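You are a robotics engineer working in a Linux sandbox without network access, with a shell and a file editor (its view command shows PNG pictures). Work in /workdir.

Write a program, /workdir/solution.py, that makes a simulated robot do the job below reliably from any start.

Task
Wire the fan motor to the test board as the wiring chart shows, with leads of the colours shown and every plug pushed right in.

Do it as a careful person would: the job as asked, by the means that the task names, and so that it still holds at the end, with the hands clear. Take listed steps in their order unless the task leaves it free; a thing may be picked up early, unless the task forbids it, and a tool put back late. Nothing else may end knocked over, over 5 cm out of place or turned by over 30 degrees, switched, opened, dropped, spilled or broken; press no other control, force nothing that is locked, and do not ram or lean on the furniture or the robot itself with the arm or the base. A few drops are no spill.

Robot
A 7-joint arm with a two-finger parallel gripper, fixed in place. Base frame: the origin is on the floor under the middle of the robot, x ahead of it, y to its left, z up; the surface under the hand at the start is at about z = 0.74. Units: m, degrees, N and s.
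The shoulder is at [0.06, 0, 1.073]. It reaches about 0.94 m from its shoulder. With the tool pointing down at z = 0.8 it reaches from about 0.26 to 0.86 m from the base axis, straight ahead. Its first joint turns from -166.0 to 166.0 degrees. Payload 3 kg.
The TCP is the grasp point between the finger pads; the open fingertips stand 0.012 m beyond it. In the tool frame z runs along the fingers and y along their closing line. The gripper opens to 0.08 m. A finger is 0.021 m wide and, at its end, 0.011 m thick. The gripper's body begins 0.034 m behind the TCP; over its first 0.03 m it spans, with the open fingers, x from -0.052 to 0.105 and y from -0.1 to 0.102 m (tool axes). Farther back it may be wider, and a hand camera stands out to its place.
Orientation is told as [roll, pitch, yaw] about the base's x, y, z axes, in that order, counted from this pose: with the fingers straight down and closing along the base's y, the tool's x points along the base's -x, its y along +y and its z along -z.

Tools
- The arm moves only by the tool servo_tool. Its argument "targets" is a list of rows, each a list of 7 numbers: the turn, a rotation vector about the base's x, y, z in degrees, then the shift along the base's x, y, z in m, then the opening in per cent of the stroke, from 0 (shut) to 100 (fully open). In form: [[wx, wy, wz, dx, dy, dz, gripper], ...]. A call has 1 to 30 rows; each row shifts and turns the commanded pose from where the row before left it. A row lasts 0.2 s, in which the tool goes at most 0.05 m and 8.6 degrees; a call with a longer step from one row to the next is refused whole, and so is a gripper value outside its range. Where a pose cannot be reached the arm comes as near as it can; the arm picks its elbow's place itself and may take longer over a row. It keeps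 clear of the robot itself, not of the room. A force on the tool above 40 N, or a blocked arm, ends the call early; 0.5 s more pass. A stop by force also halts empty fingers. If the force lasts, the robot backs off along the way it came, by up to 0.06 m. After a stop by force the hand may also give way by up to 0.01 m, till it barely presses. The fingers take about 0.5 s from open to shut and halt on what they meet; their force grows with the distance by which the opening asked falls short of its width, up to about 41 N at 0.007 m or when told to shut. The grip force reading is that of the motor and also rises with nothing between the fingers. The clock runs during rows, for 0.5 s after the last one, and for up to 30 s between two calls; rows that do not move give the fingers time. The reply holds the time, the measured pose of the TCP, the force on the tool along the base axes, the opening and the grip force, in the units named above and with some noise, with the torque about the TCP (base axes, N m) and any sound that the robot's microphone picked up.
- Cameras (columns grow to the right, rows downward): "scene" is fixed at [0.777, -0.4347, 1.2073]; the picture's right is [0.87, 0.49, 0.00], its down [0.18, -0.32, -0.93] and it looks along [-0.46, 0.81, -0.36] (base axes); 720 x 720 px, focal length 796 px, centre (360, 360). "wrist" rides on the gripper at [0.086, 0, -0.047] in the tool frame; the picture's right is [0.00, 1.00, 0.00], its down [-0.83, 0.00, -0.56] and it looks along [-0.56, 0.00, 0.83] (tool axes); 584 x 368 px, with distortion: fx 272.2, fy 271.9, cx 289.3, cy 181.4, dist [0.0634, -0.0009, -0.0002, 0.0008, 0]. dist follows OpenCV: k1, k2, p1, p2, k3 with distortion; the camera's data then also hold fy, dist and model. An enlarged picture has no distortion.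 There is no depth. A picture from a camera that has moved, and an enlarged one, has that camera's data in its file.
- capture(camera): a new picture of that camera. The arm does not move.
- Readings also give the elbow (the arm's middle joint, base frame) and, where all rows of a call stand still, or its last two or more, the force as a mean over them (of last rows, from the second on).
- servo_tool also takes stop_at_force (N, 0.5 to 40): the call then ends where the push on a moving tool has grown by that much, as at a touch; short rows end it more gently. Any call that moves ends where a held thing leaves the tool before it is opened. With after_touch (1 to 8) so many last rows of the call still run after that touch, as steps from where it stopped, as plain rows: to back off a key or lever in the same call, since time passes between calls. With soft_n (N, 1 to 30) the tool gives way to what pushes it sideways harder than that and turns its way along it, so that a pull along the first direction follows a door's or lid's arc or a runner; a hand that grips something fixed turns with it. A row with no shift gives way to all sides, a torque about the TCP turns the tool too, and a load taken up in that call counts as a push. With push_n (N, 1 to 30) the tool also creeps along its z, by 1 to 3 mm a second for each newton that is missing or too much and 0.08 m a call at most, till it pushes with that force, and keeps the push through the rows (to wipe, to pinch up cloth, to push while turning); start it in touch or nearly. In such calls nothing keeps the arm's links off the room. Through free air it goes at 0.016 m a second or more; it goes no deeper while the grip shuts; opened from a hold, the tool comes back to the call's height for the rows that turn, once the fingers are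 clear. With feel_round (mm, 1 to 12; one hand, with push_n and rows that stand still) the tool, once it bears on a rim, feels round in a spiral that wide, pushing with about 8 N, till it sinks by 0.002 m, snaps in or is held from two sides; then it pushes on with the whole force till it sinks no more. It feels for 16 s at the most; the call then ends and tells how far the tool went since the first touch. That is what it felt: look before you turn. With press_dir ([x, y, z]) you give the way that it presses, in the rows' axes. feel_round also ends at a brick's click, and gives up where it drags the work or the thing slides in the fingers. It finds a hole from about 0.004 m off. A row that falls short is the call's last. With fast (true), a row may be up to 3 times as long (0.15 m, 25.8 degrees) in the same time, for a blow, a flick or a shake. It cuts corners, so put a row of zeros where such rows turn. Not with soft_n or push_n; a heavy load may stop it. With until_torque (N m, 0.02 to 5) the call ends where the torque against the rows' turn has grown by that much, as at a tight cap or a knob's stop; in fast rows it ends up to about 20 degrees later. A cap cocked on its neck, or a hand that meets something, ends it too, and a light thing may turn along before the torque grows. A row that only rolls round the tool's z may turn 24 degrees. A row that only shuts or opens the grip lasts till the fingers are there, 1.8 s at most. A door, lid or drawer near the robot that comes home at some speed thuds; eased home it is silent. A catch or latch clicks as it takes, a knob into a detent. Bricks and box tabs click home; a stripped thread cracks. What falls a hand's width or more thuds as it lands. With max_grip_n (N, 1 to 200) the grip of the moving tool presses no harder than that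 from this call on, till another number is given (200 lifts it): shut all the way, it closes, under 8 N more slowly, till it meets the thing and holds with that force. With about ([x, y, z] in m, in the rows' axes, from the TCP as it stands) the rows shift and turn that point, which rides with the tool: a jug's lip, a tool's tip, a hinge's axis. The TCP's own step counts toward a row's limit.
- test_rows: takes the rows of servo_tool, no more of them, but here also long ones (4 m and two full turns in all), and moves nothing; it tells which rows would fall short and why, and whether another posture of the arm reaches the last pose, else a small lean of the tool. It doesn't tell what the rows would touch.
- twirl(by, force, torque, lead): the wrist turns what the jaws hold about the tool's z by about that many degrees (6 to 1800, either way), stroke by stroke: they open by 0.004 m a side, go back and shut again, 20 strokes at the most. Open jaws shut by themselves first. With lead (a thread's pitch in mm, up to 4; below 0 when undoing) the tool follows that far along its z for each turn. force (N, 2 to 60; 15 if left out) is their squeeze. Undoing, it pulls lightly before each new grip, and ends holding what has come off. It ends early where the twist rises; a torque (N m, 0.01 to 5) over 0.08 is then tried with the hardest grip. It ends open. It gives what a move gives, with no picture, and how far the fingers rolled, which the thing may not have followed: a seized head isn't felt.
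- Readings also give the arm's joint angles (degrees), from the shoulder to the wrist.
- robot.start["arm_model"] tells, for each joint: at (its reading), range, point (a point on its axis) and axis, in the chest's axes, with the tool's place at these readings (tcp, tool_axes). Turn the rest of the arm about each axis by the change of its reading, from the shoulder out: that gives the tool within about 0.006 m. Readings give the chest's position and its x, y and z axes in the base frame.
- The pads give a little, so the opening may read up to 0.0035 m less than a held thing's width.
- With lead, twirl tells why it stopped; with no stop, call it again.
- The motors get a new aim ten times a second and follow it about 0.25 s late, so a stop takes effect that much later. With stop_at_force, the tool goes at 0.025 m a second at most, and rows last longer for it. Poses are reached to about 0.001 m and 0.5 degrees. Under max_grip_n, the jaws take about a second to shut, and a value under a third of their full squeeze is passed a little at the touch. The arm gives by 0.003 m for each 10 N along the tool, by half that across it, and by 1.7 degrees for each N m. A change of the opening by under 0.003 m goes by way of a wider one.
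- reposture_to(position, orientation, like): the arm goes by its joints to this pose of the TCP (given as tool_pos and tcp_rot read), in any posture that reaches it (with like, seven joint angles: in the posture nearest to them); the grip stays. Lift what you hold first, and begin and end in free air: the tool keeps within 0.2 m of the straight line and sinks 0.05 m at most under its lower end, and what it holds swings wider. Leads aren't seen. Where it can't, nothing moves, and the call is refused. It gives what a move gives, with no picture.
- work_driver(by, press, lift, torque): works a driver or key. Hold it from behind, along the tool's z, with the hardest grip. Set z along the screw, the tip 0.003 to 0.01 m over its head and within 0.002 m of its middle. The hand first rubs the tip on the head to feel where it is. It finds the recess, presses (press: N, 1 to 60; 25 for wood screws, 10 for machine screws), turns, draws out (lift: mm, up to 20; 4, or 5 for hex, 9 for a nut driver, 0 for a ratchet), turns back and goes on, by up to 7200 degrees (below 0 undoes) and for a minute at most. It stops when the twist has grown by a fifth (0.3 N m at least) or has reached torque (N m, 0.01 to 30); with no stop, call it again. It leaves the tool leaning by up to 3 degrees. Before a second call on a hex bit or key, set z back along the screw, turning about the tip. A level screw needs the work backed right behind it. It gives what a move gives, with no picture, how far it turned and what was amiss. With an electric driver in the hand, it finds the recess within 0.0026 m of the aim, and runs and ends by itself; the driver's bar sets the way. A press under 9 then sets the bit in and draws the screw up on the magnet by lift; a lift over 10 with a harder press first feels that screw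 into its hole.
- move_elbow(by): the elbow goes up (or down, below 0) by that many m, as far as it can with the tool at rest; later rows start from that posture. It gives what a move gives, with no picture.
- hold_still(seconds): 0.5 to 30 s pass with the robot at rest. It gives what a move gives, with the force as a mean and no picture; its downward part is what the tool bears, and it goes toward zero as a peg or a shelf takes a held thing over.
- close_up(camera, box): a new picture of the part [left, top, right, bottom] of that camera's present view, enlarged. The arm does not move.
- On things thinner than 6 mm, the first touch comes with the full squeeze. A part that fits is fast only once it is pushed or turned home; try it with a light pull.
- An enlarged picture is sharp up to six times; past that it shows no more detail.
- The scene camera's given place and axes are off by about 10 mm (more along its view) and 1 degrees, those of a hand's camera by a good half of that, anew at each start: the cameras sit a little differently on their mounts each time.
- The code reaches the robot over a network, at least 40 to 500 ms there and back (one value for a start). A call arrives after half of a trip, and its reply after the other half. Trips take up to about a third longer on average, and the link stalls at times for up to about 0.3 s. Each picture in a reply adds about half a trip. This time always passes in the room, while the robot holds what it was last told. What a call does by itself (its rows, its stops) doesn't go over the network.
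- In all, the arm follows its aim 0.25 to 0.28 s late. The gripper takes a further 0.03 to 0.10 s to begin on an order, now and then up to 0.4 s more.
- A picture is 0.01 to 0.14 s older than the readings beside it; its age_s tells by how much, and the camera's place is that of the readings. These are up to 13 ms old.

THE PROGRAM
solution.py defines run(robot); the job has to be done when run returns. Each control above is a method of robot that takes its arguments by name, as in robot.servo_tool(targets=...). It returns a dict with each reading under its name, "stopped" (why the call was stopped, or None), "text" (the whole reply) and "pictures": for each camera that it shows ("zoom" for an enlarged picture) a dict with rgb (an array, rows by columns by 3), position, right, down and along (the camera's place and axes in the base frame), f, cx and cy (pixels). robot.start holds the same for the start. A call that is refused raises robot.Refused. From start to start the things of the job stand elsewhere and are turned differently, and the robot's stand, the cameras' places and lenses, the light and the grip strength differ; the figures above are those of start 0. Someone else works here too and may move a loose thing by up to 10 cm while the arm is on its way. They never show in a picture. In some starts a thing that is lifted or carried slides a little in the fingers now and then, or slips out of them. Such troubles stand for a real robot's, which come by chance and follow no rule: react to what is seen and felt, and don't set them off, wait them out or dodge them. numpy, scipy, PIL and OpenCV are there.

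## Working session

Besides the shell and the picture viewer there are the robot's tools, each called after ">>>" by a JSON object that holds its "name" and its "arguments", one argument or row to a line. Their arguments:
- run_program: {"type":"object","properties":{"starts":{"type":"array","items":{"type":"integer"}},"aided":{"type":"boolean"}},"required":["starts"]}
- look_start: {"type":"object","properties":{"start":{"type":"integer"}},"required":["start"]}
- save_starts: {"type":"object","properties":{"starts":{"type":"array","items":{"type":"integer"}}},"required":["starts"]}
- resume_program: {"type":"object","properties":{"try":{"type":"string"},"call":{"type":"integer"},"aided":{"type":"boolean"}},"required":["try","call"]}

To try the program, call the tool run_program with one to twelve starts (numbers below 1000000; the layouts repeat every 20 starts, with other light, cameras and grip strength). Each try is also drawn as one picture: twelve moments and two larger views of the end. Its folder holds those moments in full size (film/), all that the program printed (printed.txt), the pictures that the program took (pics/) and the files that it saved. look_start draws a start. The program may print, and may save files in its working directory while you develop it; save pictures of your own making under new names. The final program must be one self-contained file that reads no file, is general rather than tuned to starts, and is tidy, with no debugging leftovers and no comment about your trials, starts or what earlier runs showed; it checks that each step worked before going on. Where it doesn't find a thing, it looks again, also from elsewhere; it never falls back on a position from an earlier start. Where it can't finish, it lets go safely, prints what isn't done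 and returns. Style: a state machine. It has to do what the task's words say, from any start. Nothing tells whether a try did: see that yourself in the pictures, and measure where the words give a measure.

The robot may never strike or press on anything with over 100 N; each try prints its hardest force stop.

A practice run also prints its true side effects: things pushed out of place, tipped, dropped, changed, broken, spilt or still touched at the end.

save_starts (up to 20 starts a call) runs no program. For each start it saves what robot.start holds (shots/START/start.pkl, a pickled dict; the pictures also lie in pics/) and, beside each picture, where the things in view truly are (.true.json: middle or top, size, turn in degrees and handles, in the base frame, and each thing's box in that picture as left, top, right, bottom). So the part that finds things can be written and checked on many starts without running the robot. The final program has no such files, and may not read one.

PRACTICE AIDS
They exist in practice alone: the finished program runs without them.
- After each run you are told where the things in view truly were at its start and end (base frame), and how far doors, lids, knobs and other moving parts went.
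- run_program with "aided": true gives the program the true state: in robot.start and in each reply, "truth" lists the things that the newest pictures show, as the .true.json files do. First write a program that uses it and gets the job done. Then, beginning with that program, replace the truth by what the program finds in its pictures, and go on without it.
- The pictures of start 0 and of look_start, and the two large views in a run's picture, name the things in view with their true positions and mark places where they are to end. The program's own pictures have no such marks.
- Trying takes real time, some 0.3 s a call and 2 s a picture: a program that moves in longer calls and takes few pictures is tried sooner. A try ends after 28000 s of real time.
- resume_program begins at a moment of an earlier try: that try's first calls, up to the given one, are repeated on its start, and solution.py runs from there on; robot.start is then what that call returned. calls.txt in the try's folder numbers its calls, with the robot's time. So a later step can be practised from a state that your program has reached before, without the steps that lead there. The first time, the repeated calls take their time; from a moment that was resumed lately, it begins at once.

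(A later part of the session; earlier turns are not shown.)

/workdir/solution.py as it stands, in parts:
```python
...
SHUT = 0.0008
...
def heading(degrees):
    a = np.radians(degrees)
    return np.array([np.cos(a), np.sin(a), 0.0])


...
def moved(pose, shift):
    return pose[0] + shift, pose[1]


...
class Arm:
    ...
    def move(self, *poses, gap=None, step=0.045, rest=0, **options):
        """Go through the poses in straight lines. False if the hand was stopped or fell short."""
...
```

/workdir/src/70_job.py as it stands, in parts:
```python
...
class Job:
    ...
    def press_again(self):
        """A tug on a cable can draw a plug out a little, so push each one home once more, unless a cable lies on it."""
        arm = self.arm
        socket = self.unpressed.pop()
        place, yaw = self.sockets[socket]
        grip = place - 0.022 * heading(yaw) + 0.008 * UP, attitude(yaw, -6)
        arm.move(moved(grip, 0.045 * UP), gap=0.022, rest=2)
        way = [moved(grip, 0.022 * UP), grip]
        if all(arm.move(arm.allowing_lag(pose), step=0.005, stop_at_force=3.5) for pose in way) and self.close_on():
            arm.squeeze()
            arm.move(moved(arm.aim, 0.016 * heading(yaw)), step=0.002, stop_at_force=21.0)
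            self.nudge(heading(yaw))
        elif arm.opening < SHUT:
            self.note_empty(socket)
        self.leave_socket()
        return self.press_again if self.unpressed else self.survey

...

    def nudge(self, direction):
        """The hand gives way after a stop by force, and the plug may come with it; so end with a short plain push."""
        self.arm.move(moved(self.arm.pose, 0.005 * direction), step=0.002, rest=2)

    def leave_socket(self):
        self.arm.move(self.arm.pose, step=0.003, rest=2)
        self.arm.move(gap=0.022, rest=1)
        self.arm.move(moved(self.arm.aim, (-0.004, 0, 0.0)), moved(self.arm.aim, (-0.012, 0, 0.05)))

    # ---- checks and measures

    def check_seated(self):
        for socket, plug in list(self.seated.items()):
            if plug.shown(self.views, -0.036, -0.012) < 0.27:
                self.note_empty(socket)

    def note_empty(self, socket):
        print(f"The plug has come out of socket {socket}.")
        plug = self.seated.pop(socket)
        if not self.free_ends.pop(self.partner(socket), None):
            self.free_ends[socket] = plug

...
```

```bash
cd /workdir; python3 - <<'E'
import glob,re
import numpy as np
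num=lambda s:np.array(list(map(float,s.split())))
def P(l):
    m=re.match(r'\s+t\d+ p \[(.*?)\] aim-p \[(.*?)\] \[(.*?)\] F \[(.*?)\] op (\S+) (\S+)(.*)',l)
    return dict(p=num(m[1]),F=num(m[4]),op=float(m[5]),g=float(m[6]),rest=m[7])
for f in sorted(glob.glob('runs/038*/log.txt')):
    blocks=re.split(r'(?m)^== ',open(f).read())
    for k,b in enumerate(blocks):
        L=[P(l) for l in b.split('\n') if l.startswith('   t')]
        if re.match(r'\d+ release',b) and (L[1]['F'][0]>2.5 or ('2015' in f and abs(L[0]['p'][1]+37)<8)):
            print(f);print('\n'.join(l[:150] for l in (blocks[k-1]+b).split('\n')))
E
```

```text
runs/038_start1010/log.txt
12 push_home t=136 real=146
   t137 p [-21.5 -35.9  52. ] aim-p [ 0.   0.  -0.1] [ 0.1 -5.5  0.1] F [ 2.5 -0.8  0.4] op 0.0111 43.2  
   t140 p [-16.8 -36.1  52.3] aim-p [ 0.   0.1 -0.4] [ 0.2 -5.   0.3] F [ 2.8 -0.3 -0.8] op 0.0111 42.9 snap stopped in row 7: the force on the tool c
!! depth -0.0013900817492065382 snap
13 release t=140 real=149
   t141 p [-16.8 -36.1  52.4] aim-p [ 4.9  0.1 -0.1] [ 0.2 -4.7  0.4] F [-6.3 -2.3  0.1] op 0.0111 43.1  
   t143 p [-16.8 -36.1  52.4] aim-p [0. 0. 0.] [ 0.3 -4.6  0.4] F [ 7.   1.6 -4. ] op 0.0111 43.5  
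   t144 p [-16.8 -36.1  52.5] aim-p [ 0.   0.  -0.1] [ 0.3 -4.6  0.4] F [ 0.2 -0.2 -0.3] op 0.0215 0.0  
   t146 p [-31.4 -35.1 103.2] aim-p [ 2.6 -1.1 -0.8] [ 0.3 -4.6  0.3] F [-0.1  0.2  0.3] op 0.0215 0.0  

runs/038_start2015/log.txt
12 push_home t=123 real=144
   t124 p [-23.  -37.2  51.8] aim-p [0.1 0.1 0.1] [-0.3 -5.7 -0. ] F [2.6 0.6 0.3] op 0.0109 35.7  
   t126 p [-18.6 -37.3  51.9] aim-p [-0.   0.2  0. ] [-0.2 -5.6 -0. ] F [3.9 2.2 3.1] op 0.0109 35.9 snap stopped in row 7: the force on the tool chan
!! depth -0.0016266731634875856 snap
13 release t=126 real=148
   t128 p [-18.5 -37.3  52. ] aim-p [ 4.9  0.  -0.1] [-0.3 -5.4  0.1] F [-8.7  1.1  5.5] op 0.0109 35.9  
   t129 p [-18.5 -37.5  52. ] aim-p [0.  0.2 0. ] [-0.1 -5.5  0.3] F [ 4.1  6.1 -1.2] op 0.0109 35.6  
   t131 p [-18.6 -37.5  52. ] aim-p [0.1 0.2 0. ] [-0.1 -5.3  0.3] F [-0.  -0.1  0.4] op 0.022 0.0  
   t132 p [-32.2 -39.3 102.1] aim-p [ 1.7  2.  -0.1] [-0.5 -5.2  0.3] F [-0.3 -0.3 -1. ] op 0.022 0.1  

runs/038_start2017/log.txt
50 push_home t=424 real=485
   t425 p [ -21.1 -486.2   55.4] aim-p [-0.   0.1  0. ] [-0.1 -6.1  0.4] F [ 4.2  2.2 -1. ] op 0.0109 29.8  
   t428 p [ -17.6 -486.3   55. ] aim-p [-0.   0.2  0.4] [-0.1 -6.   0.3] F [-3.2  1.1 -0.3] op 0.0109 29.7 snap stopped in row 8: the force on the too
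!! depth -0.000697930417218638 snap
51 release t=428 real=488
   t429 p [ -17.5 -486.4   55.2] aim-p [ 4.9  0.1 -0.2] [ 0.2 -5.6  0.4] F [-14.    5.5   2.5] op 0.0109 29.7  
   t431 p [ -17.5 -486.4   55.2] aim-p [0. 0. 0.] [ 0.1 -5.6  0.4] F [ 2.8  1.4 -2.9] op 0.0109 29.5  
   t432 p [ -17.5 -486.4   55.2] aim-p [0. 0. 0.] [ 0.1 -5.7  0.4] F [ 0.1  0.3 -0.1] op 0.0217 0.0  
   t433 p [ -29.3 -486.   105.7] aim-p [-0.2 -0.4 -0.5] [ 0.1 -5.7  0.4] F [ 0.7  0.4 -0.2] op 0.0217 0.0  
```

```bash
cd /workdir; python3 - <<'E'
p='src/70_job.py';s=open(p).read()
old=s[s.index("    def nudge(self, direction):"):s.index("    # ---- checks and measures")]
new='''    def nudge(self, direction):
        """Press the held plug right in and keep a light push on it: a slack arm can pull enough to draw it out."""
        for ahead in (0.0055, 0.0025):
            self.arm.move(moved(self.arm.pose, ahead * direction), step=0.003, rest=2)

    def leave_socket(self):
        self.arm.move(gap=0.022, rest=1)
        self.arm.move(moved(self.arm.aim, (-0.006, 0, 0.0)), moved(self.arm.aim, (-0.014, 0, 0.05)))

'''
s=s.replace(old,new)
s=s.replace("""            self.nudge(heading(yaw))
        elif arm.opening < SHUT:
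            self.note_empty(socket)
""","""            self.nudge(heading(yaw))
        elif arm.opening < SHUT:
            self.note_empty(socket)
""")
open(p,'w').write(s)
E
diff <(cat src/*.py) dev/final_034.py; cat src/*.py | awk 'length>120'; cat src/*.py dev/hook.py > solution.py; python3 -m py_compile solution.py && echo ok
```

```text
35c35
< GENTLE_GRIP, FIRM_GRIP, FULL_GRIP = 7, 11, 200
---
> GENTLE_GRIP, FIRM_GRIP, FULL_GRIP = 7, 13, 200
1338d1337
<         self.nudge(self.inward())
1393d1391
<             self.nudge(heading(yaw))
1470,1474d1467
<     def nudge(self, direction):
<         """Press the held plug right in and keep a light push on it: a slack arm can pull enough to draw it out."""
<         for ahead in (0.0055, 0.0025):
<             self.arm.move(moved(self.arm.pose, ahead * direction), step=0.003, rest=2)
< 
1475a1469
>         self.arm.move(self.arm.pose, step=0.003, rest=2)
1477c1471
<         self.arm.move(moved(self.arm.aim, (-0.006, 0, 0.0)), moved(self.arm.aim, (-0.014, 0, 0.05)))
---
>         self.arm.move(moved(self.arm.aim, (-0.004, 0, 0.0)), moved(self.arm.aim, (-0.012, 0, 0.05)))
ok
```

>>> {"name": "run_program", "arguments": {
  "starts": [1010,2015,2016,4000,4001,4003,4004,4005,4011,4013,4014,4019]
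}}

```text
start 1010: the program ran to its end; ended at 1700 s after 882 calls; force stops 0; side effects: none; picture: runs/039_start1010/film.png
truly, at the start (base frame, m): red test lead middle [0.085, 0.626, 0.75]; red plug middle [0.184, 0.711, 0.746], turned -59.0 degrees; red plug middle [0.204, 0.676, 0.746], turned -59.0 degrees; yellow test lead middle [0.157, 0.501, 0.742]; yellow plug middle [0.254, 0.592, 0.746], turned -55.0 degrees; yellow plug middle [0.277, 0.559, 0.746], turned -55.0 degrees; red test lead middle [0.209, 0.435, 0.742]; red plug middle [0.308, 0.523, 0.746], turned -57.0 degrees; red plug middle [0.329, 0.49, 0.746], turned -57.0 degrees; black test lead middle [0.29, 0.401, 0.742]; black plug middle [0.389, 0.489, 0.746], turned -57.0 degrees; black plug middle [0.411, 0.455, 0.746], turned -57.0 degrees; red test lead middle [0.329, 0.279, 0.742]; red plug middle [0.4, 0.392, 0.746], turned -41.0 degrees; red plug middle [0.43, 0.365, 0.746], turned -41.0 degrees; yellow test lead middle [0.382, 0.213, 0.742]
truly, at the end (base frame, m): red test lead middle [0.208, 0.561, 0.762]; red plug middle [0.244, 0.697, 0.785], turned -45.0 degrees; red plug middle [0.349, 0.592, 0.785], turned -45.0 degrees; yellow test lead middle [0.448, 0.33, 0.761]; yellow plug middle [0.454, 0.487, 0.785], turned -45.0 degrees; yellow plug middle [0.614, 0.327, 0.785], turned -45.0 degrees; red test lead middle [0.396, 0.403, 0.756]; red plug middle [0.562, 0.379, 0.785], turned -45.0 degrees; red plug middle [0.375, 0.566, 0.785], turned 136.0 degrees; black test lead middle [0.412, 0.361, 0.759]; black plug middle [0.428, 0.514, 0.785], turned -45.0 degrees; black plug middle [0.536, 0.405, 0.785], turned -45.0 degrees; red test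 lead middle [0.19, 0.576, 0.769]; red plug middle [0.297, 0.644, 0.785], turned -45.0 degrees; red plug middle [0.271, 0.671, 0.785], turned 135.0 degrees; yellow test lead middle [0.448, 0.336, 0.76]

start 2015: the program ran to its end; ended at 1536 s after 870 calls; force stops 0; side effects: none; picture: runs/039_start2015/film.png
truly, at the start (base frame, m): red test lead middle [0.347, 0.133, 0.742]; red plug middle [0.47, 0.182, 0.746], turned -77.0 degrees; red plug middle [0.479, 0.143, 0.746], turned -77.0 degrees; yellow test lead middle [0.324, 0.058, 0.742]; yellow plug middle [0.455, 0.076, 0.746], turned -91.0 degrees; yellow plug middle [0.455, 0.036, 0.746], turned -91.0 degrees; red test lead middle [0.395, 0.006, 0.742]; red plug middle [0.527, 0.017, 0.746], turned -94.0 degrees; red plug middle [0.524, -0.023, 0.746], turned -94.0 degrees; black test lead middle [0.335, -0.083, 0.742]; black plug middle [0.468, -0.075, 0.746], turned -95.0 degrees; black plug middle [0.464, -0.115, 0.746], turned -95.0 degrees; red test lead middle [0.313, -0.15, 0.742]; red plug middle [0.445, -0.163, 0.746], turned -104.0 degrees; red plug middle [0.435, -0.202, 0.746], turned -104.0 degrees; yellow test lead middle [0.396, -0.251, 0.742]
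truly, at the end (base frame, m): red test lead middle [0.445, 0.096, 0.766]; red plug middle [0.565, 0.022, 0.785], turned -90.0 degrees; red plug middle [0.565, 0.17, 0.785], turned 90.0 degrees; yellow test lead middle [0.451, -0.229, 0.773]; yellow plug middle [0.566, -0.353, 0.785], turned 90.0 degrees; yellow plug middle [0.565, -0.126, 0.785], turned -90.0 degrees; red test lead middle [0.458, -0.156, 0.771]; red plug middle [0.565, -0.015, 0.785], turned -90.0 degrees; red plug middle [0.565, -0.279, 0.785], turned -90.0 degrees; black test lead middle [0.446, -0.157, 0.763]; black plug middle [0.565, -0.242, 0.785], turned -90.0 degrees; black plug middle [0.565, -0.089, 0.785], turned 89.0 degrees; red test lead middle [0.441, 0.105, 0.757]; red plug middle [0.565, 0.133, 0.785], turned -91.0 degrees; red plug middle [0.565, 0.096, 0.785], turned -90.0 degrees; yellow test lead middle [0.462, -0.216, 0.763]

start 2016: the program ran to its end; ended at 1547 s after 841 calls; force stops 0; side effects: none; picture: runs/039_start2016/film.png
truly, at the start (base frame, m): red test lead middle [0.204, 0.576, 0.742]; red plug middle [0.266, 0.694, 0.746], turned -37.0 degrees; red plug middle [0.298, 0.67, 0.746], turned -37.0 degrees; yellow test lead middle [0.27, 0.487, 0.742]; yellow plug middle [0.319, 0.61, 0.746], turned -27.0 degrees; yellow plug middle [0.354, 0.59, 0.746], turned -30.0 degrees; red test lead middle [0.362, 0.474, 0.742]; red plug middle [0.438, 0.583, 0.746], turned -41.0 degrees; red plug middle [0.467, 0.554, 0.746], turned -51.0 degrees; black test lead middle [0.417, 0.433, 0.742]; black plug middle [0.496, 0.54, 0.746], turned -45.0 degrees; black plug middle [0.524, 0.512, 0.746], turned -45.0 degrees; red test lead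 middle [0.447, 0.328, 0.742]; red plug middle [0.518, 0.439, 0.746], turned -40.0 degrees; red plug middle [0.549, 0.413, 0.746], turned -40.0 degrees; yellow test lead middle [0.432, 0.234, 0.741]
truly, at the end (base frame, m): red test lead middle [0.318, 0.592, 0.765]; red plug middle [0.455, 0.627, 0.785], turned 136.0 degrees; red plug middle [0.35, 0.732, 0.785], turned -45.0 degrees; yellow test lead middle [0.567, 0.361, 0.759]; yellow plug middle [0.72, 0.362, 0.785], turned 136.0 degrees; yellow plug middle [0.56, 0.523, 0.785], turned -45.0 degrees; red test lead middle [0.375, 0.534, 0.754]; red plug middle [0.429, 0.654, 0.785], turned -45.0 degrees; red plug middle [0.507, 0.575, 0.785], turned -45.0 degrees; black test lead middle [0.5, 0.411, 0.757]; black plug middle [0.534, 0.549, 0.785], turned -45.0 degrees; black plug middle [0.642, 0.441, 0.785], turned -45.0 degrees; red test lead middle [0.51, 0.443, 0.763]; red plug middle [0.668, 0.415, 0.785], turned -45.0 degrees; red plug middle [0.481, 0.601, 0.785], turned -45.0 degrees; yellow test lead middle [0.554, 0.359, 0.758]

start 4000: the program ran to its end; ended at 1810 s after 911 calls; force stops 0; side effects: none; picture: runs/039_start4000/film.png
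truly, at the start (base frame, m): red test lead middle [0.235, 0.388, 0.743]; red plug middle [0.251, 0.514, 0.746], turned -23.0 degrees; red plug middle [0.294, 0.512, 0.746], turned -20.0 degrees; yellow test lead middle [0.254, 0.372, 0.743]; yellow plug middle [0.333, 0.48, 0.746], turned -45.0 degrees; yellow plug middle [0.36, 0.451, 0.746], turned -44.0 degrees; red test lead middle [0.329, 0.287, 0.742]; red plug middle [0.381, 0.41, 0.746], turned -32.0 degrees; red plug middle [0.415, 0.389, 0.746], turned -32.0 degrees; black test lead middle [0.336, 0.199, 0.742]; black plug middle [0.399, 0.316, 0.746], turned -37.0 degrees; black plug middle [0.431, 0.292, 0.746], turned -37.0 degrees; red test lead middle [0.447, 0.137, 0.744]; red plug middle [0.489, 0.261, 0.746], turned -32.0 degrees; red plug middle [0.527, 0.246, 0.746], turned -32.0 degrees; yellow test lead middle [0.431, 0.093, 0.743]
truly, at the end (base frame, m): red test lead middle [0.273, 0.43, 0.756]; red plug middle [0.367, 0.503, 0.785], turned -45.0 degrees; red plug middle [0.341, 0.529, 0.785], turned -46.0 degrees; yellow test lead middle [0.528, 0.187, 0.759]; yellow plug middle [0.685, 0.185, 0.785], turned 135.0 degrees; yellow plug middle [0.524, 0.346, 0.785], turned -45.0 degrees; red test lead middle [0.344, 0.35, 0.757]; red plug middle [0.393, 0.477, 0.785], turned -45.0 degrees; red plug middle [0.472, 0.398, 0.785], turned -45.0 degrees; black test lead middle [0.465, 0.233, 0.757]; black plug middle [0.498, 0.372, 0.785], turned -45.0 degrees; black plug middle [0.606, 0.264, 0.785], turned -45.0 degrees; red test lead middle [0.275, 0.427, 0.76]; red plug middle [0.42, 0.451, 0.785], turned 135.0 degrees; red plug middle [0.315, 0.555, 0.785], turned 91.0 degrees; yellow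 test lead middle [0.525, 0.178, 0.757]

start 4001: the program ran to its end; ended at 1795 s after 997 calls; force stops 0; side effects: none; picture: runs/039_start4001/film.png
truly, at the start (base frame, m): red test lead middle [0.151, 0.527, 0.742]; red plug middle [0.271, 0.586, 0.746], turned -73.0 degrees; red plug middle [0.282, 0.547, 0.746], turned -73.0 degrees; yellow test lead middle [0.274, 0.484, 0.742]; yellow plug middle [0.343, 0.597, 0.746], turned -40.0 degrees; yellow plug middle [0.374, 0.571, 0.746], turned -40.0 degrees; red test lead middle [0.342, 0.392, 0.742]; red plug middle [0.421, 0.502, 0.746], turned -44.0 degrees; red plug middle [0.446, 0.469, 0.746], turned -52.0 degrees; black test lead middle [0.376, 0.337, 0.742]; black plug middle [0.468, 0.434, 0.746], turned -54.0 degrees; black plug middle [0.491, 0.401, 0.746], turned -57.0 degrees; red test lead middle [0.434, 0.27, 0.742]; red plug middle [0.521, 0.37, 0.746], turned -50.0 degrees; red plug middle [0.547, 0.34, 0.746], turned -50.0 degrees; yellow test lead middle [0.453, 0.201, 0.742]
truly, at the end (base frame, m): red test lead middle [0.317, 0.522, 0.758]; red plug middle [0.376, 0.635, 0.785], turned -45.0 degrees; red plug middle [0.403, 0.609, 0.785], turned -45.0 degrees; yellow test lead middle [0.56, 0.289, 0.761]; yellow plug middle [0.56, 0.452, 0.785], turned -45.0 degrees; yellow plug middle [0.72, 0.292, 0.785], turned -45.0 degrees; red test lead middle [0.312, 0.528, 0.758]; red plug middle [0.35, 0.661, 0.785], turned -45.0 degrees; red plug middle [0.455, 0.557, 0.785], turned -45.0 degrees; black test lead middle [0.499, 0.344, 0.758]; black plug middle [0.642, 0.37, 0.785], turned -45.0 degrees; black plug middle [0.534, 0.478, 0.785], turned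 135.0 degrees; red test lead middle [0.503, 0.358, 0.763]; red plug middle [0.481, 0.531, 0.785], turned -45.0 degrees; red plug middle [0.668, 0.344, 0.785], turned -45.0 degrees; yellow test lead middle [0.551, 0.286, 0.76]

start 4003: the program ran to its end; ended at 1540 s after 843 calls; force stops 0; side effects: none; picture: runs/039_start4003/film.png
truly, at the start (base frame, m): red test lead middle [0.226, 0.396, 0.742]; red plug middle [0.287, 0.513, 0.746], turned -36.0 degrees; red plug middle [0.319, 0.49, 0.746], turned -36.0 degrees; yellow test lead middle [0.232, 0.316, 0.742]; yellow plug middle [0.313, 0.422, 0.746], turned -45.0 degrees; yellow plug middle [0.34, 0.393, 0.746], turned -46.0 degrees; red test lead middle [0.315, 0.3, 0.742]; red plug middle [0.4, 0.403, 0.746], turned -48.0 degrees; red plug middle [0.427, 0.373, 0.746], turned -48.0 degrees; black test lead middle [0.364, 0.249, 0.742]; black plug middle [0.452, 0.348, 0.746], turned -50.0 degrees; black plug middle [0.478, 0.317, 0.746], turned -50.0 degrees; red test lead middle [0.412, 0.211, 0.742]; red plug middle [0.515, 0.294, 0.746], turned -60.0 degrees; red plug middle [0.535, 0.26, 0.746], turned -60.0 degrees; yellow test lead middle [0.461, 0.044, 0.744]
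truly, at the end (base frame, m): red test lead middle [0.255, 0.451, 0.754]; red plug middle [0.367, 0.503, 0.785], turned -45.0 degrees; red plug middle [0.341, 0.529, 0.785], turned -45.0 degrees; yellow test lead middle [0.523, 0.185, 0.766]; yellow plug middle [0.685, 0.186, 0.785], turned 135.0 degrees; yellow plug middle [0.524, 0.346, 0.785], turned -45.0 degrees; red test lead middle [0.34, 0.356, 0.756]; red plug middle [0.393, 0.477, 0.785], turned -45.0 degrees; red plug middle [0.472, 0.398, 0.785], turned -45.0 degrees; black test lead middle [0.465, 0.238, 0.76]; black plug middle [0.606, 0.264, 0.785], turned -45.0 degrees; black plug middle [0.498, 0.372, 0.785], turned 134.0 degrees; red test lead middle [0.289, 0.416, 0.763]; red plug middle [0.42, 0.451, 0.785], turned 135.0 degrees; red plug middle [0.315, 0.556, 0.785], turned -45.0 degrees; yellow test lead middle [0.53, 0.194, 0.757]

start 4004: the program ran to its end; ended at 1519 s after 855 calls; force stops 0; side effects: none; picture: runs/039_start4004/film.png
truly, at the start (base frame, m): red test lead middle [0.23, 0.5, 0.743]; red plug middle [0.273, 0.626, 0.746], turned -28.0 degrees; red plug middle [0.308, 0.606, 0.746], turned -30.0 degrees; yellow test lead middle [0.226, 0.452, 0.743]; yellow plug middle [0.329, 0.536, 0.746], turned -58.0 degrees; yellow plug middle [0.349, 0.502, 0.746], turned -60.0 degrees; red test lead middle [0.305, 0.455, 0.743]; red plug middle [0.402, 0.54, 0.746], turned -61.0 degrees; red plug middle [0.43, 0.51, 0.746], turned -59.0 degrees; black test lead middle [0.381, 0.31, 0.742]; black plug middle [0.444, 0.427, 0.746], turned -37.0 degrees; black plug middle [0.476, 0.403, 0.746], turned -37.0 degrees; red test lead middle [0.426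, 0.241, 0.742]; red plug middle [0.506, 0.347, 0.746], turned -46.0 degrees; red plug middle [0.534, 0.319, 0.746], turned -46.0 degrees; yellow test lead middle [0.508, 0.192, 0.742]
truly, at the end (base frame, m): red test lead middle [0.311, 0.53, 0.758]; red plug middle [0.35, 0.662, 0.785], turned -45.0 degrees; red plug middle [0.455, 0.557, 0.785], turned -45.0 degrees; yellow test lead middle [0.561, 0.297, 0.762]; yellow plug middle [0.72, 0.291, 0.785], turned -45.0 degrees; yellow plug middle [0.56, 0.452, 0.785], turned 135.0 degrees; red test lead middle [0.378, 0.459, 0.757]; red plug middle [0.429, 0.583, 0.785], turned -45.0 degrees; red plug middle [0.507, 0.504, 0.785], turned -45.0 degrees; black test lead middle [0.517, 0.326, 0.756]; black plug middle [0.534, 0.478, 0.785], turned -45.0 degrees; black plug middle [0.642, 0.37, 0.785], turned -45.0 degrees; red test lead middle [0.301, 0.535, 0.756]; red plug middle [0.377, 0.635, 0.785], turned -45.0 degrees; red plug middle [0.403, 0.609, 0.785], turned -45.0 degrees; yellow test lead middle [0.548, 0.305, 0.756]

start 4005: the program ran to its end; ended at 1410 s after 805 calls; force stops 0; side effects: none; picture: runs/039_start4005/film.png
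truly, at the start (base frame, m): red test lead middle [0.217, 0.61, 0.742]; red plug middle [0.298, 0.715, 0.746], turned -46.0 degrees; red plug middle [0.325, 0.686, 0.746], turned -46.0 degrees; yellow test lead middle [0.298, 0.524, 0.743]; yellow plug middle [0.379, 0.632, 0.746], turned -43.0 degrees; yellow plug middle [0.385, 0.616, 0.746], turned -34.0 degrees; red test lead middle [0.336, 0.495, 0.743]; red plug middle [0.434, 0.576, 0.746], turned -63.0 degrees; red plug middle [0.459, 0.555, 0.746], turned -60.0 degrees; black test lead middle [0.392, 0.403, 0.742]; black plug middle [0.472, 0.509, 0.746], turned -45.0 degrees; black plug middle [0.5, 0.48, 0.746], turned -46.0 degrees; red test lead middle [0.407, 0.337, 0.742]; red plug middle [0.504, 0.428, 0.746], turned -55.0 degrees; red plug middle [0.526, 0.395, 0.746], turned -55.0 degrees; yellow test lead middle [0.464, 0.288, 0.742]
truly, at the end (base frame, m): red test lead middle [0.31, 0.602, 0.757]; red plug middle [0.35, 0.732, 0.785], turned -45.0 degrees; red plug middle [0.455, 0.628, 0.785], turned -45.0 degrees; yellow test lead middle [0.552, 0.37, 0.773]; yellow plug middle [0.72, 0.362, 0.785], turned 135.0 degrees; yellow plug middle [0.56, 0.523, 0.785], turned -45.0 degrees; red test lead middle [0.504, 0.427, 0.772]; red plug middle [0.481, 0.601, 0.785], turned -45.0 degrees; red plug middle [0.668, 0.415, 0.785], turned -45.0 degrees; black test lead middle [0.499, 0.416, 0.763]; black plug middle [0.642, 0.441, 0.785], turned -45.0 degrees; black plug middle [0.533, 0.549, 0.785], turned 135.0 degrees; red test lead middle [0.296, 0.616, 0.761]; red plug middle [0.403, 0.68, 0.785], turned -45.0 degrees; red plug middle [0.376, 0.706, 0.785], turned -45.0 degrees; yellow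 test lead middle [0.551, 0.384, 0.762]

start 4011: the program ran to its end; ended at 1775 s after 907 calls; force stops 0; side effects: none; picture: runs/039_start4011/film.png
truly, at the start (base frame, m): red test lead middle [0.121, 0.426, 0.742]; red plug middle [0.217, 0.517, 0.746], turned -55.0 degrees; red plug middle [0.24, 0.484, 0.746], turned -55.0 degrees; yellow test lead middle [0.222, 0.36, 0.742]; yellow plug middle [0.293, 0.473, 0.746], turned -41.0 degrees; yellow plug middle [0.323, 0.447, 0.746], turned -41.0 degrees; red test lead middle [0.268, 0.296, 0.742]; red plug middle [0.334, 0.411, 0.746], turned -39.0 degrees; red plug middle [0.365, 0.386, 0.746], turned -39.0 degrees; black test lead middle [0.34, 0.248, 0.742]; black plug middle [0.405, 0.364, 0.746], turned -37.0 degrees; black plug middle [0.437, 0.34, 0.746], turned -37.0 degrees; red test lead middle [0.334, 0.163, 0.742]; red plug middle [0.413, 0.27, 0.746], turned -45.0 degrees; red plug middle [0.44, 0.241, 0.746], turned -45.0 degrees; yellow test lead middle [0.4, 0.122, 0.742]
truly, at the end (base frame, m): red test lead middle [0.235, 0.459, 0.756]; red plug middle [0.306, 0.564, 0.785], turned -45.0 degrees; red plug middle [0.332, 0.538, 0.785], turned -45.0 degrees; yellow test lead middle [0.499, 0.218, 0.764]; yellow plug middle [0.65, 0.221, 0.785], turned 136.0 degrees; yellow plug middle [0.489, 0.381, 0.785], turned -45.0 degrees; red test lead middle [0.306, 0.39, 0.757]; red plug middle [0.358, 0.512, 0.785], turned -45.0 degrees; red plug middle [0.437, 0.434, 0.785], turned -45.0 degrees; black test lead middle [0.43, 0.274, 0.761]; black plug middle [0.571, 0.299, 0.785], turned -45.0 degrees; black plug middle [0.463, 0.407, 0.785], turned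 136.0 degrees; red test lead middle [0.25, 0.448, 0.758]; red plug middle [0.28, 0.591, 0.785], turned -45.0 degrees; red plug middle [0.384, 0.486, 0.785], turned -45.0 degrees; yellow test lead middle [0.482, 0.22, 0.761]

start 4013: the program ran to its end; ended at 1813 s after 926 calls; force stops 0; side effects: none; picture: runs/039_start4013/film.png
truly, at the start (base frame, m): red test lead middle [0.184, 0.447, 0.742]; red plug middle [0.275, 0.542, 0.746], turned -52.0 degrees; red plug middle [0.3, 0.511, 0.746], turned -52.0 degrees; yellow test lead middle [0.303, 0.292, 0.744]; yellow plug middle [0.304, 0.42, 0.746], turned -17.0 degrees; yellow plug middle [0.346, 0.422, 0.746], turned -9.0 degrees; red test lead middle [0.324, 0.288, 0.743]; red plug middle [0.402, 0.387, 0.746], turned -51.0 degrees; red plug middle [0.434, 0.37, 0.746], turned -44.0 degrees; black test lead middle [0.361, 0.214, 0.742]; black plug middle [0.432, 0.326, 0.746], turned -41.0 degrees; black plug middle [0.463, 0.3, 0.746], turned -41.0 degrees; red test lead middle [0.324, 0.15, 0.743]; red plug middle [0.392, 0.264, 0.746], turned -38.0 degrees; red plug middle [0.423, 0.239, 0.746], turned -39.0 degrees; yellow test lead middle [0.446, 0.174, 0.742]
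truly, at the end (base frame, m): red test lead middle [0.273, 0.422, 0.756]; red plug middle [0.341, 0.529, 0.785], turned -44.0 degrees; red plug middle [0.367, 0.503, 0.785], turned -44.0 degrees; yellow test lead middle [0.519, 0.193, 0.761]; yellow plug middle [0.685, 0.185, 0.785], turned 135.0 degrees; yellow plug middle [0.524, 0.346, 0.785], turned 153.0 degrees; red test lead middle [0.343, 0.356, 0.757]; red plug middle [0.394, 0.477, 0.785], turned -44.0 degrees; red plug middle [0.472, 0.398, 0.785], turned -45.0 degrees; black test lead middle [0.482, 0.226, 0.761]; black plug middle [0.606, 0.264, 0.785], turned 136.0 degrees; black plug middle [0.498, 0.372, 0.785], turned -45.0 degrees; red test lead middle [0.477, 0.263, 0.763]; red plug middle [0.633, 0.238, 0.785], turned -45.0 degrees; red plug middle [0.446, 0.424, 0.785], turned -44.0 degrees; yellow test lead middle [0.516, 0.184, 0.754]

start 4014: the program ran to its end; ended at 1696 s after 985 calls; force stops 0; side effects: none; picture: runs/039_start4014/film.png
truly, at the start (base frame, m): red test lead middle [0.195, 0.53, 0.742]; red plug middle [0.233, 0.657, 0.746], turned -25.0 degrees; red plug middle [0.269, 0.64, 0.746], turned -25.0 degrees; yellow test lead middle [0.26, 0.424, 0.744]; yellow plug middle [0.281, 0.556, 0.746], turned -21.0 degrees; yellow plug middle [0.333, 0.538, 0.746], turned -24.0 degrees; red test lead middle [0.306, 0.454, 0.743]; red plug middle [0.402, 0.545, 0.746], turned -58.0 degrees; red plug middle [0.425, 0.511, 0.746], turned -54.0 degrees; black test lead middle [0.361, 0.312, 0.742]; black plug middle [0.405, 0.429, 0.746], turned -36.0 degrees; black plug middle [0.447, 0.423, 0.746], turned -30.0 degrees; red test lead middle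 [0.379, 0.281, 0.743]; red plug middle [0.465, 0.381, 0.746], turned -43.0 degrees; red plug middle [0.489, 0.354, 0.746], turned -49.0 degrees; yellow test lead middle [0.434, 0.201, 0.742]
truly, at the end (base frame, m): red test lead middle [0.277, 0.591, 0.773]; red plug middle [0.42, 0.592, 0.785], turned -44.0 degrees; red plug middle [0.315, 0.697, 0.785], turned -45.0 degrees; yellow test lead middle [0.516, 0.333, 0.773]; yellow plug middle [0.685, 0.327, 0.785], turned 135.0 degrees; yellow plug middle [0.524, 0.487, 0.785], turned 135.0 degrees; red test lead middle [0.347, 0.496, 0.761]; red plug middle [0.472, 0.54, 0.785], turned -45.0 degrees; red plug middle [0.394, 0.618, 0.785], turned -45.0 degrees; black test lead middle [0.462, 0.382, 0.76]; black plug middle [0.606, 0.405, 0.785], turned -45.0 degrees; black plug middle [0.498, 0.514, 0.785], turned 135.0 degrees; red test lead middle [0.271, 0.564, 0.758]; red plug middle [0.341, 0.671, 0.785], turned -45.0 degrees; red plug middle [0.367, 0.644, 0.785], turned -45.0 degrees; yellow test lead middle [0.514, 0.351, 0.766]

start 4019: the program ran to its end; ended at 2320 s after 1133 calls; force stops 0; side effects: none; picture: runs/039_start4019/film.png
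truly, at the start (base frame, m): red test lead middle [0.113, 0.48, 0.742]; red plug middle [0.204, 0.577, 0.746], turned -51.0 degrees; red plug middle [0.228, 0.546, 0.746], turned -52.0 degrees; yellow test lead middle [0.153, 0.41, 0.742]; yellow plug middle [0.243, 0.508, 0.746], turned -51.0 degrees; yellow plug middle [0.268, 0.477, 0.746], turned -51.0 degrees; red test lead middle [0.243, 0.372, 0.742]; red plug middle [0.33, 0.472, 0.746], turned -50.0 degrees; red plug middle [0.356, 0.441, 0.746], turned -50.0 degrees; black test lead middle [0.257, 0.285, 0.742]; black plug middle [0.348, 0.382, 0.746], turned -52.0 degrees; black plug middle [0.373, 0.35, 0.746], turned -52.0 degrees; red test lead middle [0.329, 0.21, 0.742]; red plug middle [0.407, 0.322, 0.746], turned -42.0 degrees; red plug middle [0.43, 0.291, 0.746], turned -47.0 degrees; yellow test lead middle [0.337, 0.168, 0.743]
truly, at the end (base frame, m): red test lead middle [0.209, 0.487, 0.757]; red plug middle [0.271, 0.6, 0.785], turned -44.0 degrees; red plug middle [0.297, 0.574, 0.785], turned -44.0 degrees; yellow test lead middle [0.454, 0.253, 0.764]; yellow plug middle [0.454, 0.417, 0.785], turned -45.0 degrees; yellow plug middle [0.614, 0.256, 0.785], turned -45.0 degrees; red test lead middle [0.276, 0.42, 0.755]; red plug middle [0.323, 0.547, 0.785], turned -45.0 degrees; red plug middle [0.401, 0.469, 0.785], turned -44.0 degrees; black test lead middle [0.394, 0.309, 0.757]; black plug middle [0.536, 0.335, 0.785], turned -45.0 degrees; black plug middle [0.428, 0.443, 0.785], turned 135.0 degrees; red test lead middle [0.208, 0.492, 0.766]; red plug middle [0.349, 0.521, 0.785], turned -45.0 degrees; red plug middle [0.245, 0.626, 0.785], turned 136.0 degrees; yellow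 test lead middle [0.449, 0.248, 0.758]
```

```bash
cd /workdir; ls; ls src dev; cat src/*.py > solution.py; python3 -c "import ast;ast.parse(open('solution.py').read())"; wc solution.py; grep -n -i -E "hook|truth|open\(|pickle|imwrite|\.save\(" solution.py | head
```

```text
__pycache__
dev
joints.txt
log.txt
pics
runs
shots
solution.py
src
start0
v
dev:
__pycache__
b1.txt
b2.txt
ba0.py
ba1.py
ba2.py
ba3.py
bench.py
bg.py
c1.py
c2.py
c3.py
ch.py
chaos.py
endb.py
endcmp.py
endfit.py
endstrip.py
ex.py
exp1.py
final_034.py
gone.pkl
hook.py
hv.py
ih.py
info.py
kin.py
lands.py
lay.py
lg.sh
lib0.py
m.py
mkresume.py
mont.py
o1.py
o2.py
p1.py
p2.py
pin.py
proj.py
r
rect.py
run_collect.py
seat.py
sm.py
src_009
src_011
src_013
src_014
src_017
src_020
src_022
src_032
t1.py
t2.py
t_end.py
t_unw.py
takes.py
u.py
x1.py

src:
10_base.py
20_board.py
25_chart.py
30_plugs.py
40_cables.py
50_grips.py
60_order.py
70_job.py
 1543  9096 76860 solution.py
```

```bash
cd /workdir/dev; python3 endcmp.py /workdir/runs/039_* 2>&1 | cut -c1-220; cd ..; python3 dev/sm.py -b runs/039* | grep -E '####|\||END|aside' | cut -c1-200 | head -80
```

```text
start1010   0.0   0.0   0.2  -0.1   0.0   0.2   0.6   0.1  -0.1   0.2   0.2   0.3   0.2   0.0
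start2015   0.1  -0.1   0.4   0.1   0.2  -0.1   0.0   0.1  -0.1   0.1   0.5   0.1   0.3   0.3
start2016   0.2   0.1   0.2  -0.1   0.0  -0.1  -0.2  -0.4  -0.2  -0.4  -0.2  -0.3  -0.2  -0.5
start4000  -0.1   0.2   0.1   0.0  -0.1   0.2   0.1   0.1  -0.2  -0.1   0.2   0.0   0.1   0.0
start4001   0.2   0.1   0.4   0.2   0.1   0.0   0.3   0.1   0.1   0.1   0.4   0.1   0.2   0.1
start4003  -0.2   0.1  -0.2  -0.1   0.0  -0.2  -0.1  -0.2   0.3  -0.5   0.4   0.3  -0.1   0.5
start4004   0.3   0.2   0.4  -0.2   0.1   0.2   0.2   0.0   0.2   0.2  -0.1  -0.2  -0.1  -0.3
start4005  -0.1   0.3   0.2   0.1  -0.1   0.2   0.1   0.1  -0.2   0.3   0.0  -0.3  -0.4  -0.5
start4011   0.0  -0.7  -0.3  -0.2  -0.4  -0.2  -0.3   0.1  -0.3  -0.3  -0.2   0.0  -0.2  -0.1
start4013   0.1   0.3  -0.2   0.0  -0.2  -0.3  -0.2   0.0  -0.3   0.0  -0.4  -0.2  -0.5  -0.1
start4014   0.3   0.8   0.8   0.6   0.4   0.2   0.2   0.4   0.4   0.3   0.1   0.0   0.3   0.5
start4019   0.2   0.2   0.2   0.1   0.4   0.2   0.2   0.4   0.2   0.2   0.4   0.3   0.1   0.3
##### runs/039_start1010 == 159 withdraw t=1694 real=1612 17
43  black [-58 -248 6] yaw -11 -> (8, 11) cost 0.00 gap 0.024 [0 -6 -11] [-61.7 -247.7 14.5] entry [-1 0 14] | is no longer where it was.
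46  black [-67 -287 6] yaw -13 -> (8, 11) cost 0.00 gap 0.024 [0 -6 -13] [-70.4 -286.6 14.5] entry [-1 0 14] | is no longer where it was.
END 14 1r0.8(-0.2) 2r0.7(-1.0) 3r0.8(-0.9) 4r0.8(-1.1) 5r0.7(-0.7) 6r0.7(-0.7) 7r0.7(-0.8) 8b0.1(0.6) 9y0.6(-0.7) 10y0.6(-0.7) 11b0.3(-1.7) 12r0.6(-0.9) 13y0.6(-0.9) 14y0.5(-0.7)
##### runs/039_start2015 == 159 withdraw t=1531 real=1490 16
62  red [-55 -193 6] yaw -4 -> (6, 12) cost 0.00 gap 0.024 [0 -6 -4] [-58.2 -192.6 14.5] entry [-1 0 14]  land 12 [-118. -300.    6.] 11 d-4.8 d-0.3S | UNWIND [  77.  -67. -103.  123.  -79.   62.   16
119  red [-109 11 6] yaw 13 -> (1, 5) cost 3.42 gap 0.016 [0 -6 10] [-181.1 -5.1 13.6] entry [-1 0 6] lay aside 3.42
END 14 1r0.0(0.0) 2r0.8(-0.3) 3r0.8(-0.4) 4r0.8(-0.6) 5r0.6(-0.9) 6r0.7(-0.8) 7r0.7(-0.8) 8b0.3(-2.4) 9y0.7(-0.5) 10y0.7(0.0) 11b0.3(0.1) 12r0.7(-0.4) 13y0.6(-0.4) 14y0.0(0.0)
##### runs/039_start2016 == 157 withdraw t=1542 real=1508 16
15  red [-180 -179 8] yaw -12 -> (2, 3) cost 2.69 gap 0.024 [0 -14 -12] [-185 -177.5 18.4] entry [9 1 13] | not down round the lead.  ends [ 6.4  9.5 11.1]  B3(-181,-191,6;-47)
END 14 1r0.0(0.0) 2r0.8(0.2) 3r0.7(-0.1) 4r0.7(-0.2) 5r0.6(-0.4) 6r0.7(-0.4) 7r0.8(-0.3) 8b0.5(-0.0) 9y0.8(-0.1) 10y0.7(-0.4) 11b0.4(-1.1) 12r0.8(-0.9) 13y0.7(-0.7) 14y0.5(-0.2)
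##### runs/039_start4000 == 165 withdraw t=1804 real=1786 17
100  red [-127 -15 6] yaw 31 -> (1, 5) cost 5.19 gap 0.016 [0 -6 34] [-255.8 -99.2 13.6] entry [1 -14 5] lay aside 4.02
125  red [-77 -383 7] yaw 43 -> (1, 5) cost 4.88 gap 0.016 [0 -6 47] [-178.5 -495.6 13.6] entry [-12 9 12] lay aside 4.02
131  red [-178 -472 9] yaw 88 -> (1, 5) cost 1.65 gap 0.027 [0 -1 80] [-178.2 -474.2 16.7] entry [0 0 14] | UNWIND [ 75. -32. -49. 111. -21.  80. -14.] [ 13. -35.  -3. 117.     land 1 [-102. -158.    
END 14 1r0.8(-0.6) 2r0.7(-1.6) 3r0.7(-1.2) 4r0.7(-1.1) 5r0.7(-1.1) 6r0.7(-1.1) 7r0.8(-1.0) 8b-0.0(2.5) 9y0.7(-0.3) 10y0.7(-0.9) 11b0.3(-0.5) 12r0.7(-0.9) 13y0.5(-1.4) 14y0.6(-0.6)
##### runs/039_start4001 == 174 withdraw t=1790 real=1811 18
53  yellow [-66 -448 6] yaw -15 -> (9, 14) cost 0.00 gap 0.024 [0 -6 -15] [-69.1 -447.1 14.5] entry [-1 0 14]  F d-12.2  F d-12.6 | did not go home in socket 14.  ends [ 5.8 11.3 11.9]  B14(-101,-527,
128  red [-102 -366 6] yaw -5 -> (6, 12) cost 1.66 gap 0.024 [0 -6 -5] [-105.8 -365.5 17.2] entry [11 -1 11] | slipped from the fingers.
144  red [-113 -322 6] yaw 9 -> (6, 12) cost 3.26 gap 0.016 [0 -6 10] [-154.5 -328 13.6] entry [-4 -1 10] lay aside 3.18  B6(-158,-250,6;9)
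END 14 1r0.0(0.0) 2r0.7(-0.6) 3r0.8(-0.7) 4r0.7(-0.8) 5r0.7(-0.6) 6r0.7(-0.9) 7r0.7(-0.8) 8b0.4(-0.5) 9y0.6(-1.1) 10y0.7(-0.8) 11b0.4(-1.0) 12r0.7(-1.3) 13y0.7(-1.1) 14y0.0(0.0)
##### runs/039_start4003 == 153 withdraw t=1533 real=1549 15
END 14 1r0.8(-0.5) 2r0.8(-0.9) 3r0.7(-0.8) 4r0.7(-0.8) 5r0.7(-0.9) 6r0.7(-0.7) 7r0.7(-0.8) 8b0.3(-1.5) 9y0.7(-0.3) 10y0.7(-0.1) 11b0.3(-1.4) 12r0.7(-1.0) 13y0.6(-0.6) 14y0.4(-0.2)
##### runs/039_start4004 == 159 withdraw t=1512 real=1568 16
119  red [-94 29 6] yaw 29 -> (1, 5) cost 3.39 gap 0.016 [0 -6 32] [-144.5 0.7 13.6] entry [-1 0 9] lay aside 3.3
END 14 1r0.0(0.0) 2r0.8(-0.4) 3r0.8(-0.5) 4r0.8(-0.6) 5r0.7(-0.4) 6r0.7(-0.6) 7r0.7(-0.7) 8b0.4(-1.1) 9y0.7(-0.4) 10y0.7(-0.1) 11b0.4(-2.4) 12r0.7(-0.6) 13y0.7(-0.2) 14y0.0(0.0)
##### runs/039_start4005 == 153 withdraw t=1405 real=1441 15
END 14 1r0.8(-0.3) 2r0.7(-0.6) 3r0.7(-0.5) 4r0.7(-0.4) 5r0.7(-0.5) 6r0.7(-0.4) 7r0.8(-0.6) 8b0.5(0.4) 9y0.7(-0.5) 10y0.7(-0.5) 11b0.6(-0.2) 12r0.7(-1.4) 13y0.7(-1.2) 14y0.5(-1.0)
##### runs/039_start4011 == 153 withdraw t=1768 real=1668 16
24  red [-147 -360 6] yaw 0 -> (1, 5) cost 0.00 gap 0.024 [0 -6 -0] [-150.3 -360.4 14.5] entry [-1 0 13]  land 5 [-142.  -14.    6.] 8 d-5.0 d-0.4S | UNWIND [-33.  37.  54. 103. -37.  72.  -9.] [ -8. 
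END 14 1r0.7(0.1) 2r0.8(-0.7) 3r0.7(-0.9) 4r0.7(-1.2) 5r0.7(-1.0) 6r0.7(-0.8) 7r0.8(-0.8) 8b0.4(-0.3) 9y0.7(-0.6) 10y0.7(-0.9) 11b0.3(-0.3) 12r0.7(-0.7) 13y0.7(-0.6) 14y0.4(-0.4)
##### runs/039_start4013 == 169 withdraw t=1806 real=1755 18
119  yellow [-152 -125 6] yaw 42 -> (9, 14) cost 4.43 gap 0.016 [0 -6 45] [-248.3 -223.6 13.6] entry [-2 -2 5] lay aside 3.9
125  yellow [-165 -162 6] yaw -11 -> (9, 14) cost 3.02 gap 0.027 [0 -6 -27] [-172.8 -160.5 14.5] entry [1 -1 14] plug in 0.7 | not down round the lead.
129  yellow [-164 -163 6] yaw -13 -> (9, 14) cost 3.89 gap 0.016 [0 -6 -10] [-236.3 -148.2 13.6] entry [-11 8 6] lay aside 3.42 | UNWIND [-11. -41.  61. 163.  48.  51. -36.] [ 17. -42.  22. 150.  2
END 14 1r0.0(0.0) 2r0.8(-0.5) 3r0.8(-0.6) 4r0.8(-0.6) 5r0.7(-0.5) 6r0.7(-0.4) 7r0.8(-0.5) 8b0.5(-1.5) 9y0.7(-0.2) 10y0.8(-0.5) 11b0.4(-1.4) 12r0.8(-0.6) 13y0.7(-0.7) 14y0.5(-2.4)
##### runs/039_start4014 == 175 withdraw t=1691 real=1786 19
119  red [-85 -8 6] yaw 19 -> (1, 5) cost 3.75 gap 0.016 [0 -6 23] [-154.6 -34.7 13.6] entry [3 -2 7] lay aside 3.42
125  red [-180 -112 11] yaw 5 -> (1, 5) cost 1.82 gap 0.024 [0 -1 5] [-182.2 -112.6 18.6] entry [0 0 13] | did not close on what they should.
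130  red [-178 -112 9] yaw 11 -> (1, 5) cost 2.98 gap 0.024 [0 -1 11] [-180.5 -112.3 17.2] entry [3 1 13] plug in 1.6 | did not close on what they should.
135  red [-101 36 6] yaw 26 -> (1, 5) cost 3.44 gap 0.016 [0 -6 33] [-167.3 2.6 13.6] entry [-1 0 9] lay aside 3.42
END 14 1r0.8(0.1) 2r0.8(-0.3) 3r0.8(-0.4) 4r0.7(-0.1) 5r0.7(-0.6) 6r0.7(-0.5) 7r0.8(-1.0) 8b0.3(-0.1) 9y0.7(-0.5) 10y0.7(-0.8) 11b0.4(-0.5) 12r0.7(-1.1) 13y0.7(-1.2) 14y0.5(-1.0)
##### runs/039_start4019 == 198 withdraw t=2313 real=2031 24
100  yellow [-98 -82 6] yaw -5 -> (9, 14) cost 2.40 gap 0.017 [0 -6 -5] [-102.1 -81.3 17.2] entry [-3 9 11] | not down round the lead.
104  yellow [-145 -417 6] yaw -24 -> (10, 13) cost 3.19 gap 0.016 [0 -6 -24] [-183.1 -399.2 13.6] entry [-1 0 9] lay aside 3.18
129  yellow [-99 -80 6] yaw -4 -> (9, 14) cost 3.24 gap 0.016 [0 -6 -4] [-140.7 -76.6 13.6] entry [-1 0 10] lay aside 3.18
145  yellow [-143 -397 6] yaw -16 -> (9, 14) cost 1.29 gap 0.024 [0 -6 -16] [-146.5 -395.8 17.2] entry [-16 2 11] | not down round the lead.  B14(-142,-397,6;-16)
149  yellow [-142 -397 6] yaw -17 -> (9, 14) cost 3.30 gap 0.024 [0 -6 -17] [-145.7 -396.2 17.2] entry [-14 -11 11] plug in 1.6 | not down round the lead.  B14(-142,-397,6;-16)
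153  yellow [-142 -398 6] yaw -17 -> (9, 14) cost 4.20 gap 0.024 [0 -6 -17] [-145.6 -396.6 17.2] entry [-2 -3 11] plug in 3.2 | not down round the lead.  SHORT  B14(-141,-397,6;-16)
157  yellow [-142 -398 6] yaw -17 -> (9, 14) cost 4.63 gap 0.016 [0 -6 -60] [-239.6 -309.9 13.6] entry [2 -4 10] lay aside 3.9  SHORT  B14(-118,-276,6;46)
163  yellow [-119 -276 6] yaw 46 -> (9, 14) cost 0.89 gap 0.020 [0 -6 46] [-121.3 -278.9 14.5] entry [-3 -7 14]  SHORT  SHORT | did not close on what they should.  B14(-118,-277,6;47)
168  yellow [-118 -278 6] yaw 47 -> (9, 14) cost 3.30 gap 0.016 [0 -6 34] [-147.4 -307.6 13.6] entry [-1 -1 10] lay aside 3.18  SHORT  B14(-111,-319,6;5)
END 14 1r0.7(-0.6) 2r0.8(-0.4) 3r0.8(-0.5) 4r0.7(-0.8) 5r0.7(-1.1) 6r0.6(-0.6) 7r0.8(-0.5) 8b0.5(-1.0) 9y0.7(-0.2) 10y0.7(-0.3) 11b0.5(0.5) 12r0.8(-0.2) 13y0.8(-0.1) 14y0.0(0.0)
```

```bash
cd /workdir; cp solution.py dev/final_040.py; md5sum solution.py; sed -n 1,60p solution.py
```

```text
9a8b53500949738959fbed3b819453e8  solution.py
"""Wire the fan motor to the test board with the test leads, as the wiring chart shows."""
import collections
import contextlib
import copy
import functools
import itertools

import cv2
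import numpy as np
from scipy import ndimage
from scipy.optimize import least_squares
from scipy.spatial.transform import Rotation

# Sizes of the equipment, in metres.
BENCH_Z = 0.74
SOCKET_PITCH = 0.037
SOCKET_HEIGHT = 0.045
DISC_WIDTH = 0.0143
BOARD_HEIGHT = 0.080
BOX_SOCKETS = (10, 4)
CHART_LEAN = 20.0
PLUG_RADIUS = 0.006
PIN_LENGTH = 0.018
BODY_LENGTH = 0.026
TAIL_LENGTH = 0.038
CABLE_RADIUS = 0.002
CABLE_LENGTH = 0.424
CABLE_STEP = 0.008
HANGING = 0.49
COLOURS = ("red", "yellow", "black")

# The hand.
STROKE = 0.08
SHUT = 0.0008
GENTLE_GRIP, FIRM_GRIP, FULL_GRIP = 7, 11, 200
FINGER_TIP = 0.012
FINGER_HALF = 0.0105
FINGER_THICK = 0.011
GRIP_BACK = 0.0155
CAMERA_AT = np.array([0.0864, 0.0, -0.0473])
FRAME = (0, 0, 584, 368)
TOOL_DOWN = np.diag([-1.0, 1.0, -1.0])
UP = np.array([0.0, 0.0, 1.0])


class Trouble(Exception):
    """A step did not work; the text says which."""


def unit(v):
    return v / np.linalg.norm(v, axis=-1, keepdims=True)


def heading(degrees):
    a = np.radians(degrees)
    return np.array([np.cos(a), np.sin(a), 0.0])


def bearing(v):
    return np.degrees(np.arctan2(v[1], v[0]))
```

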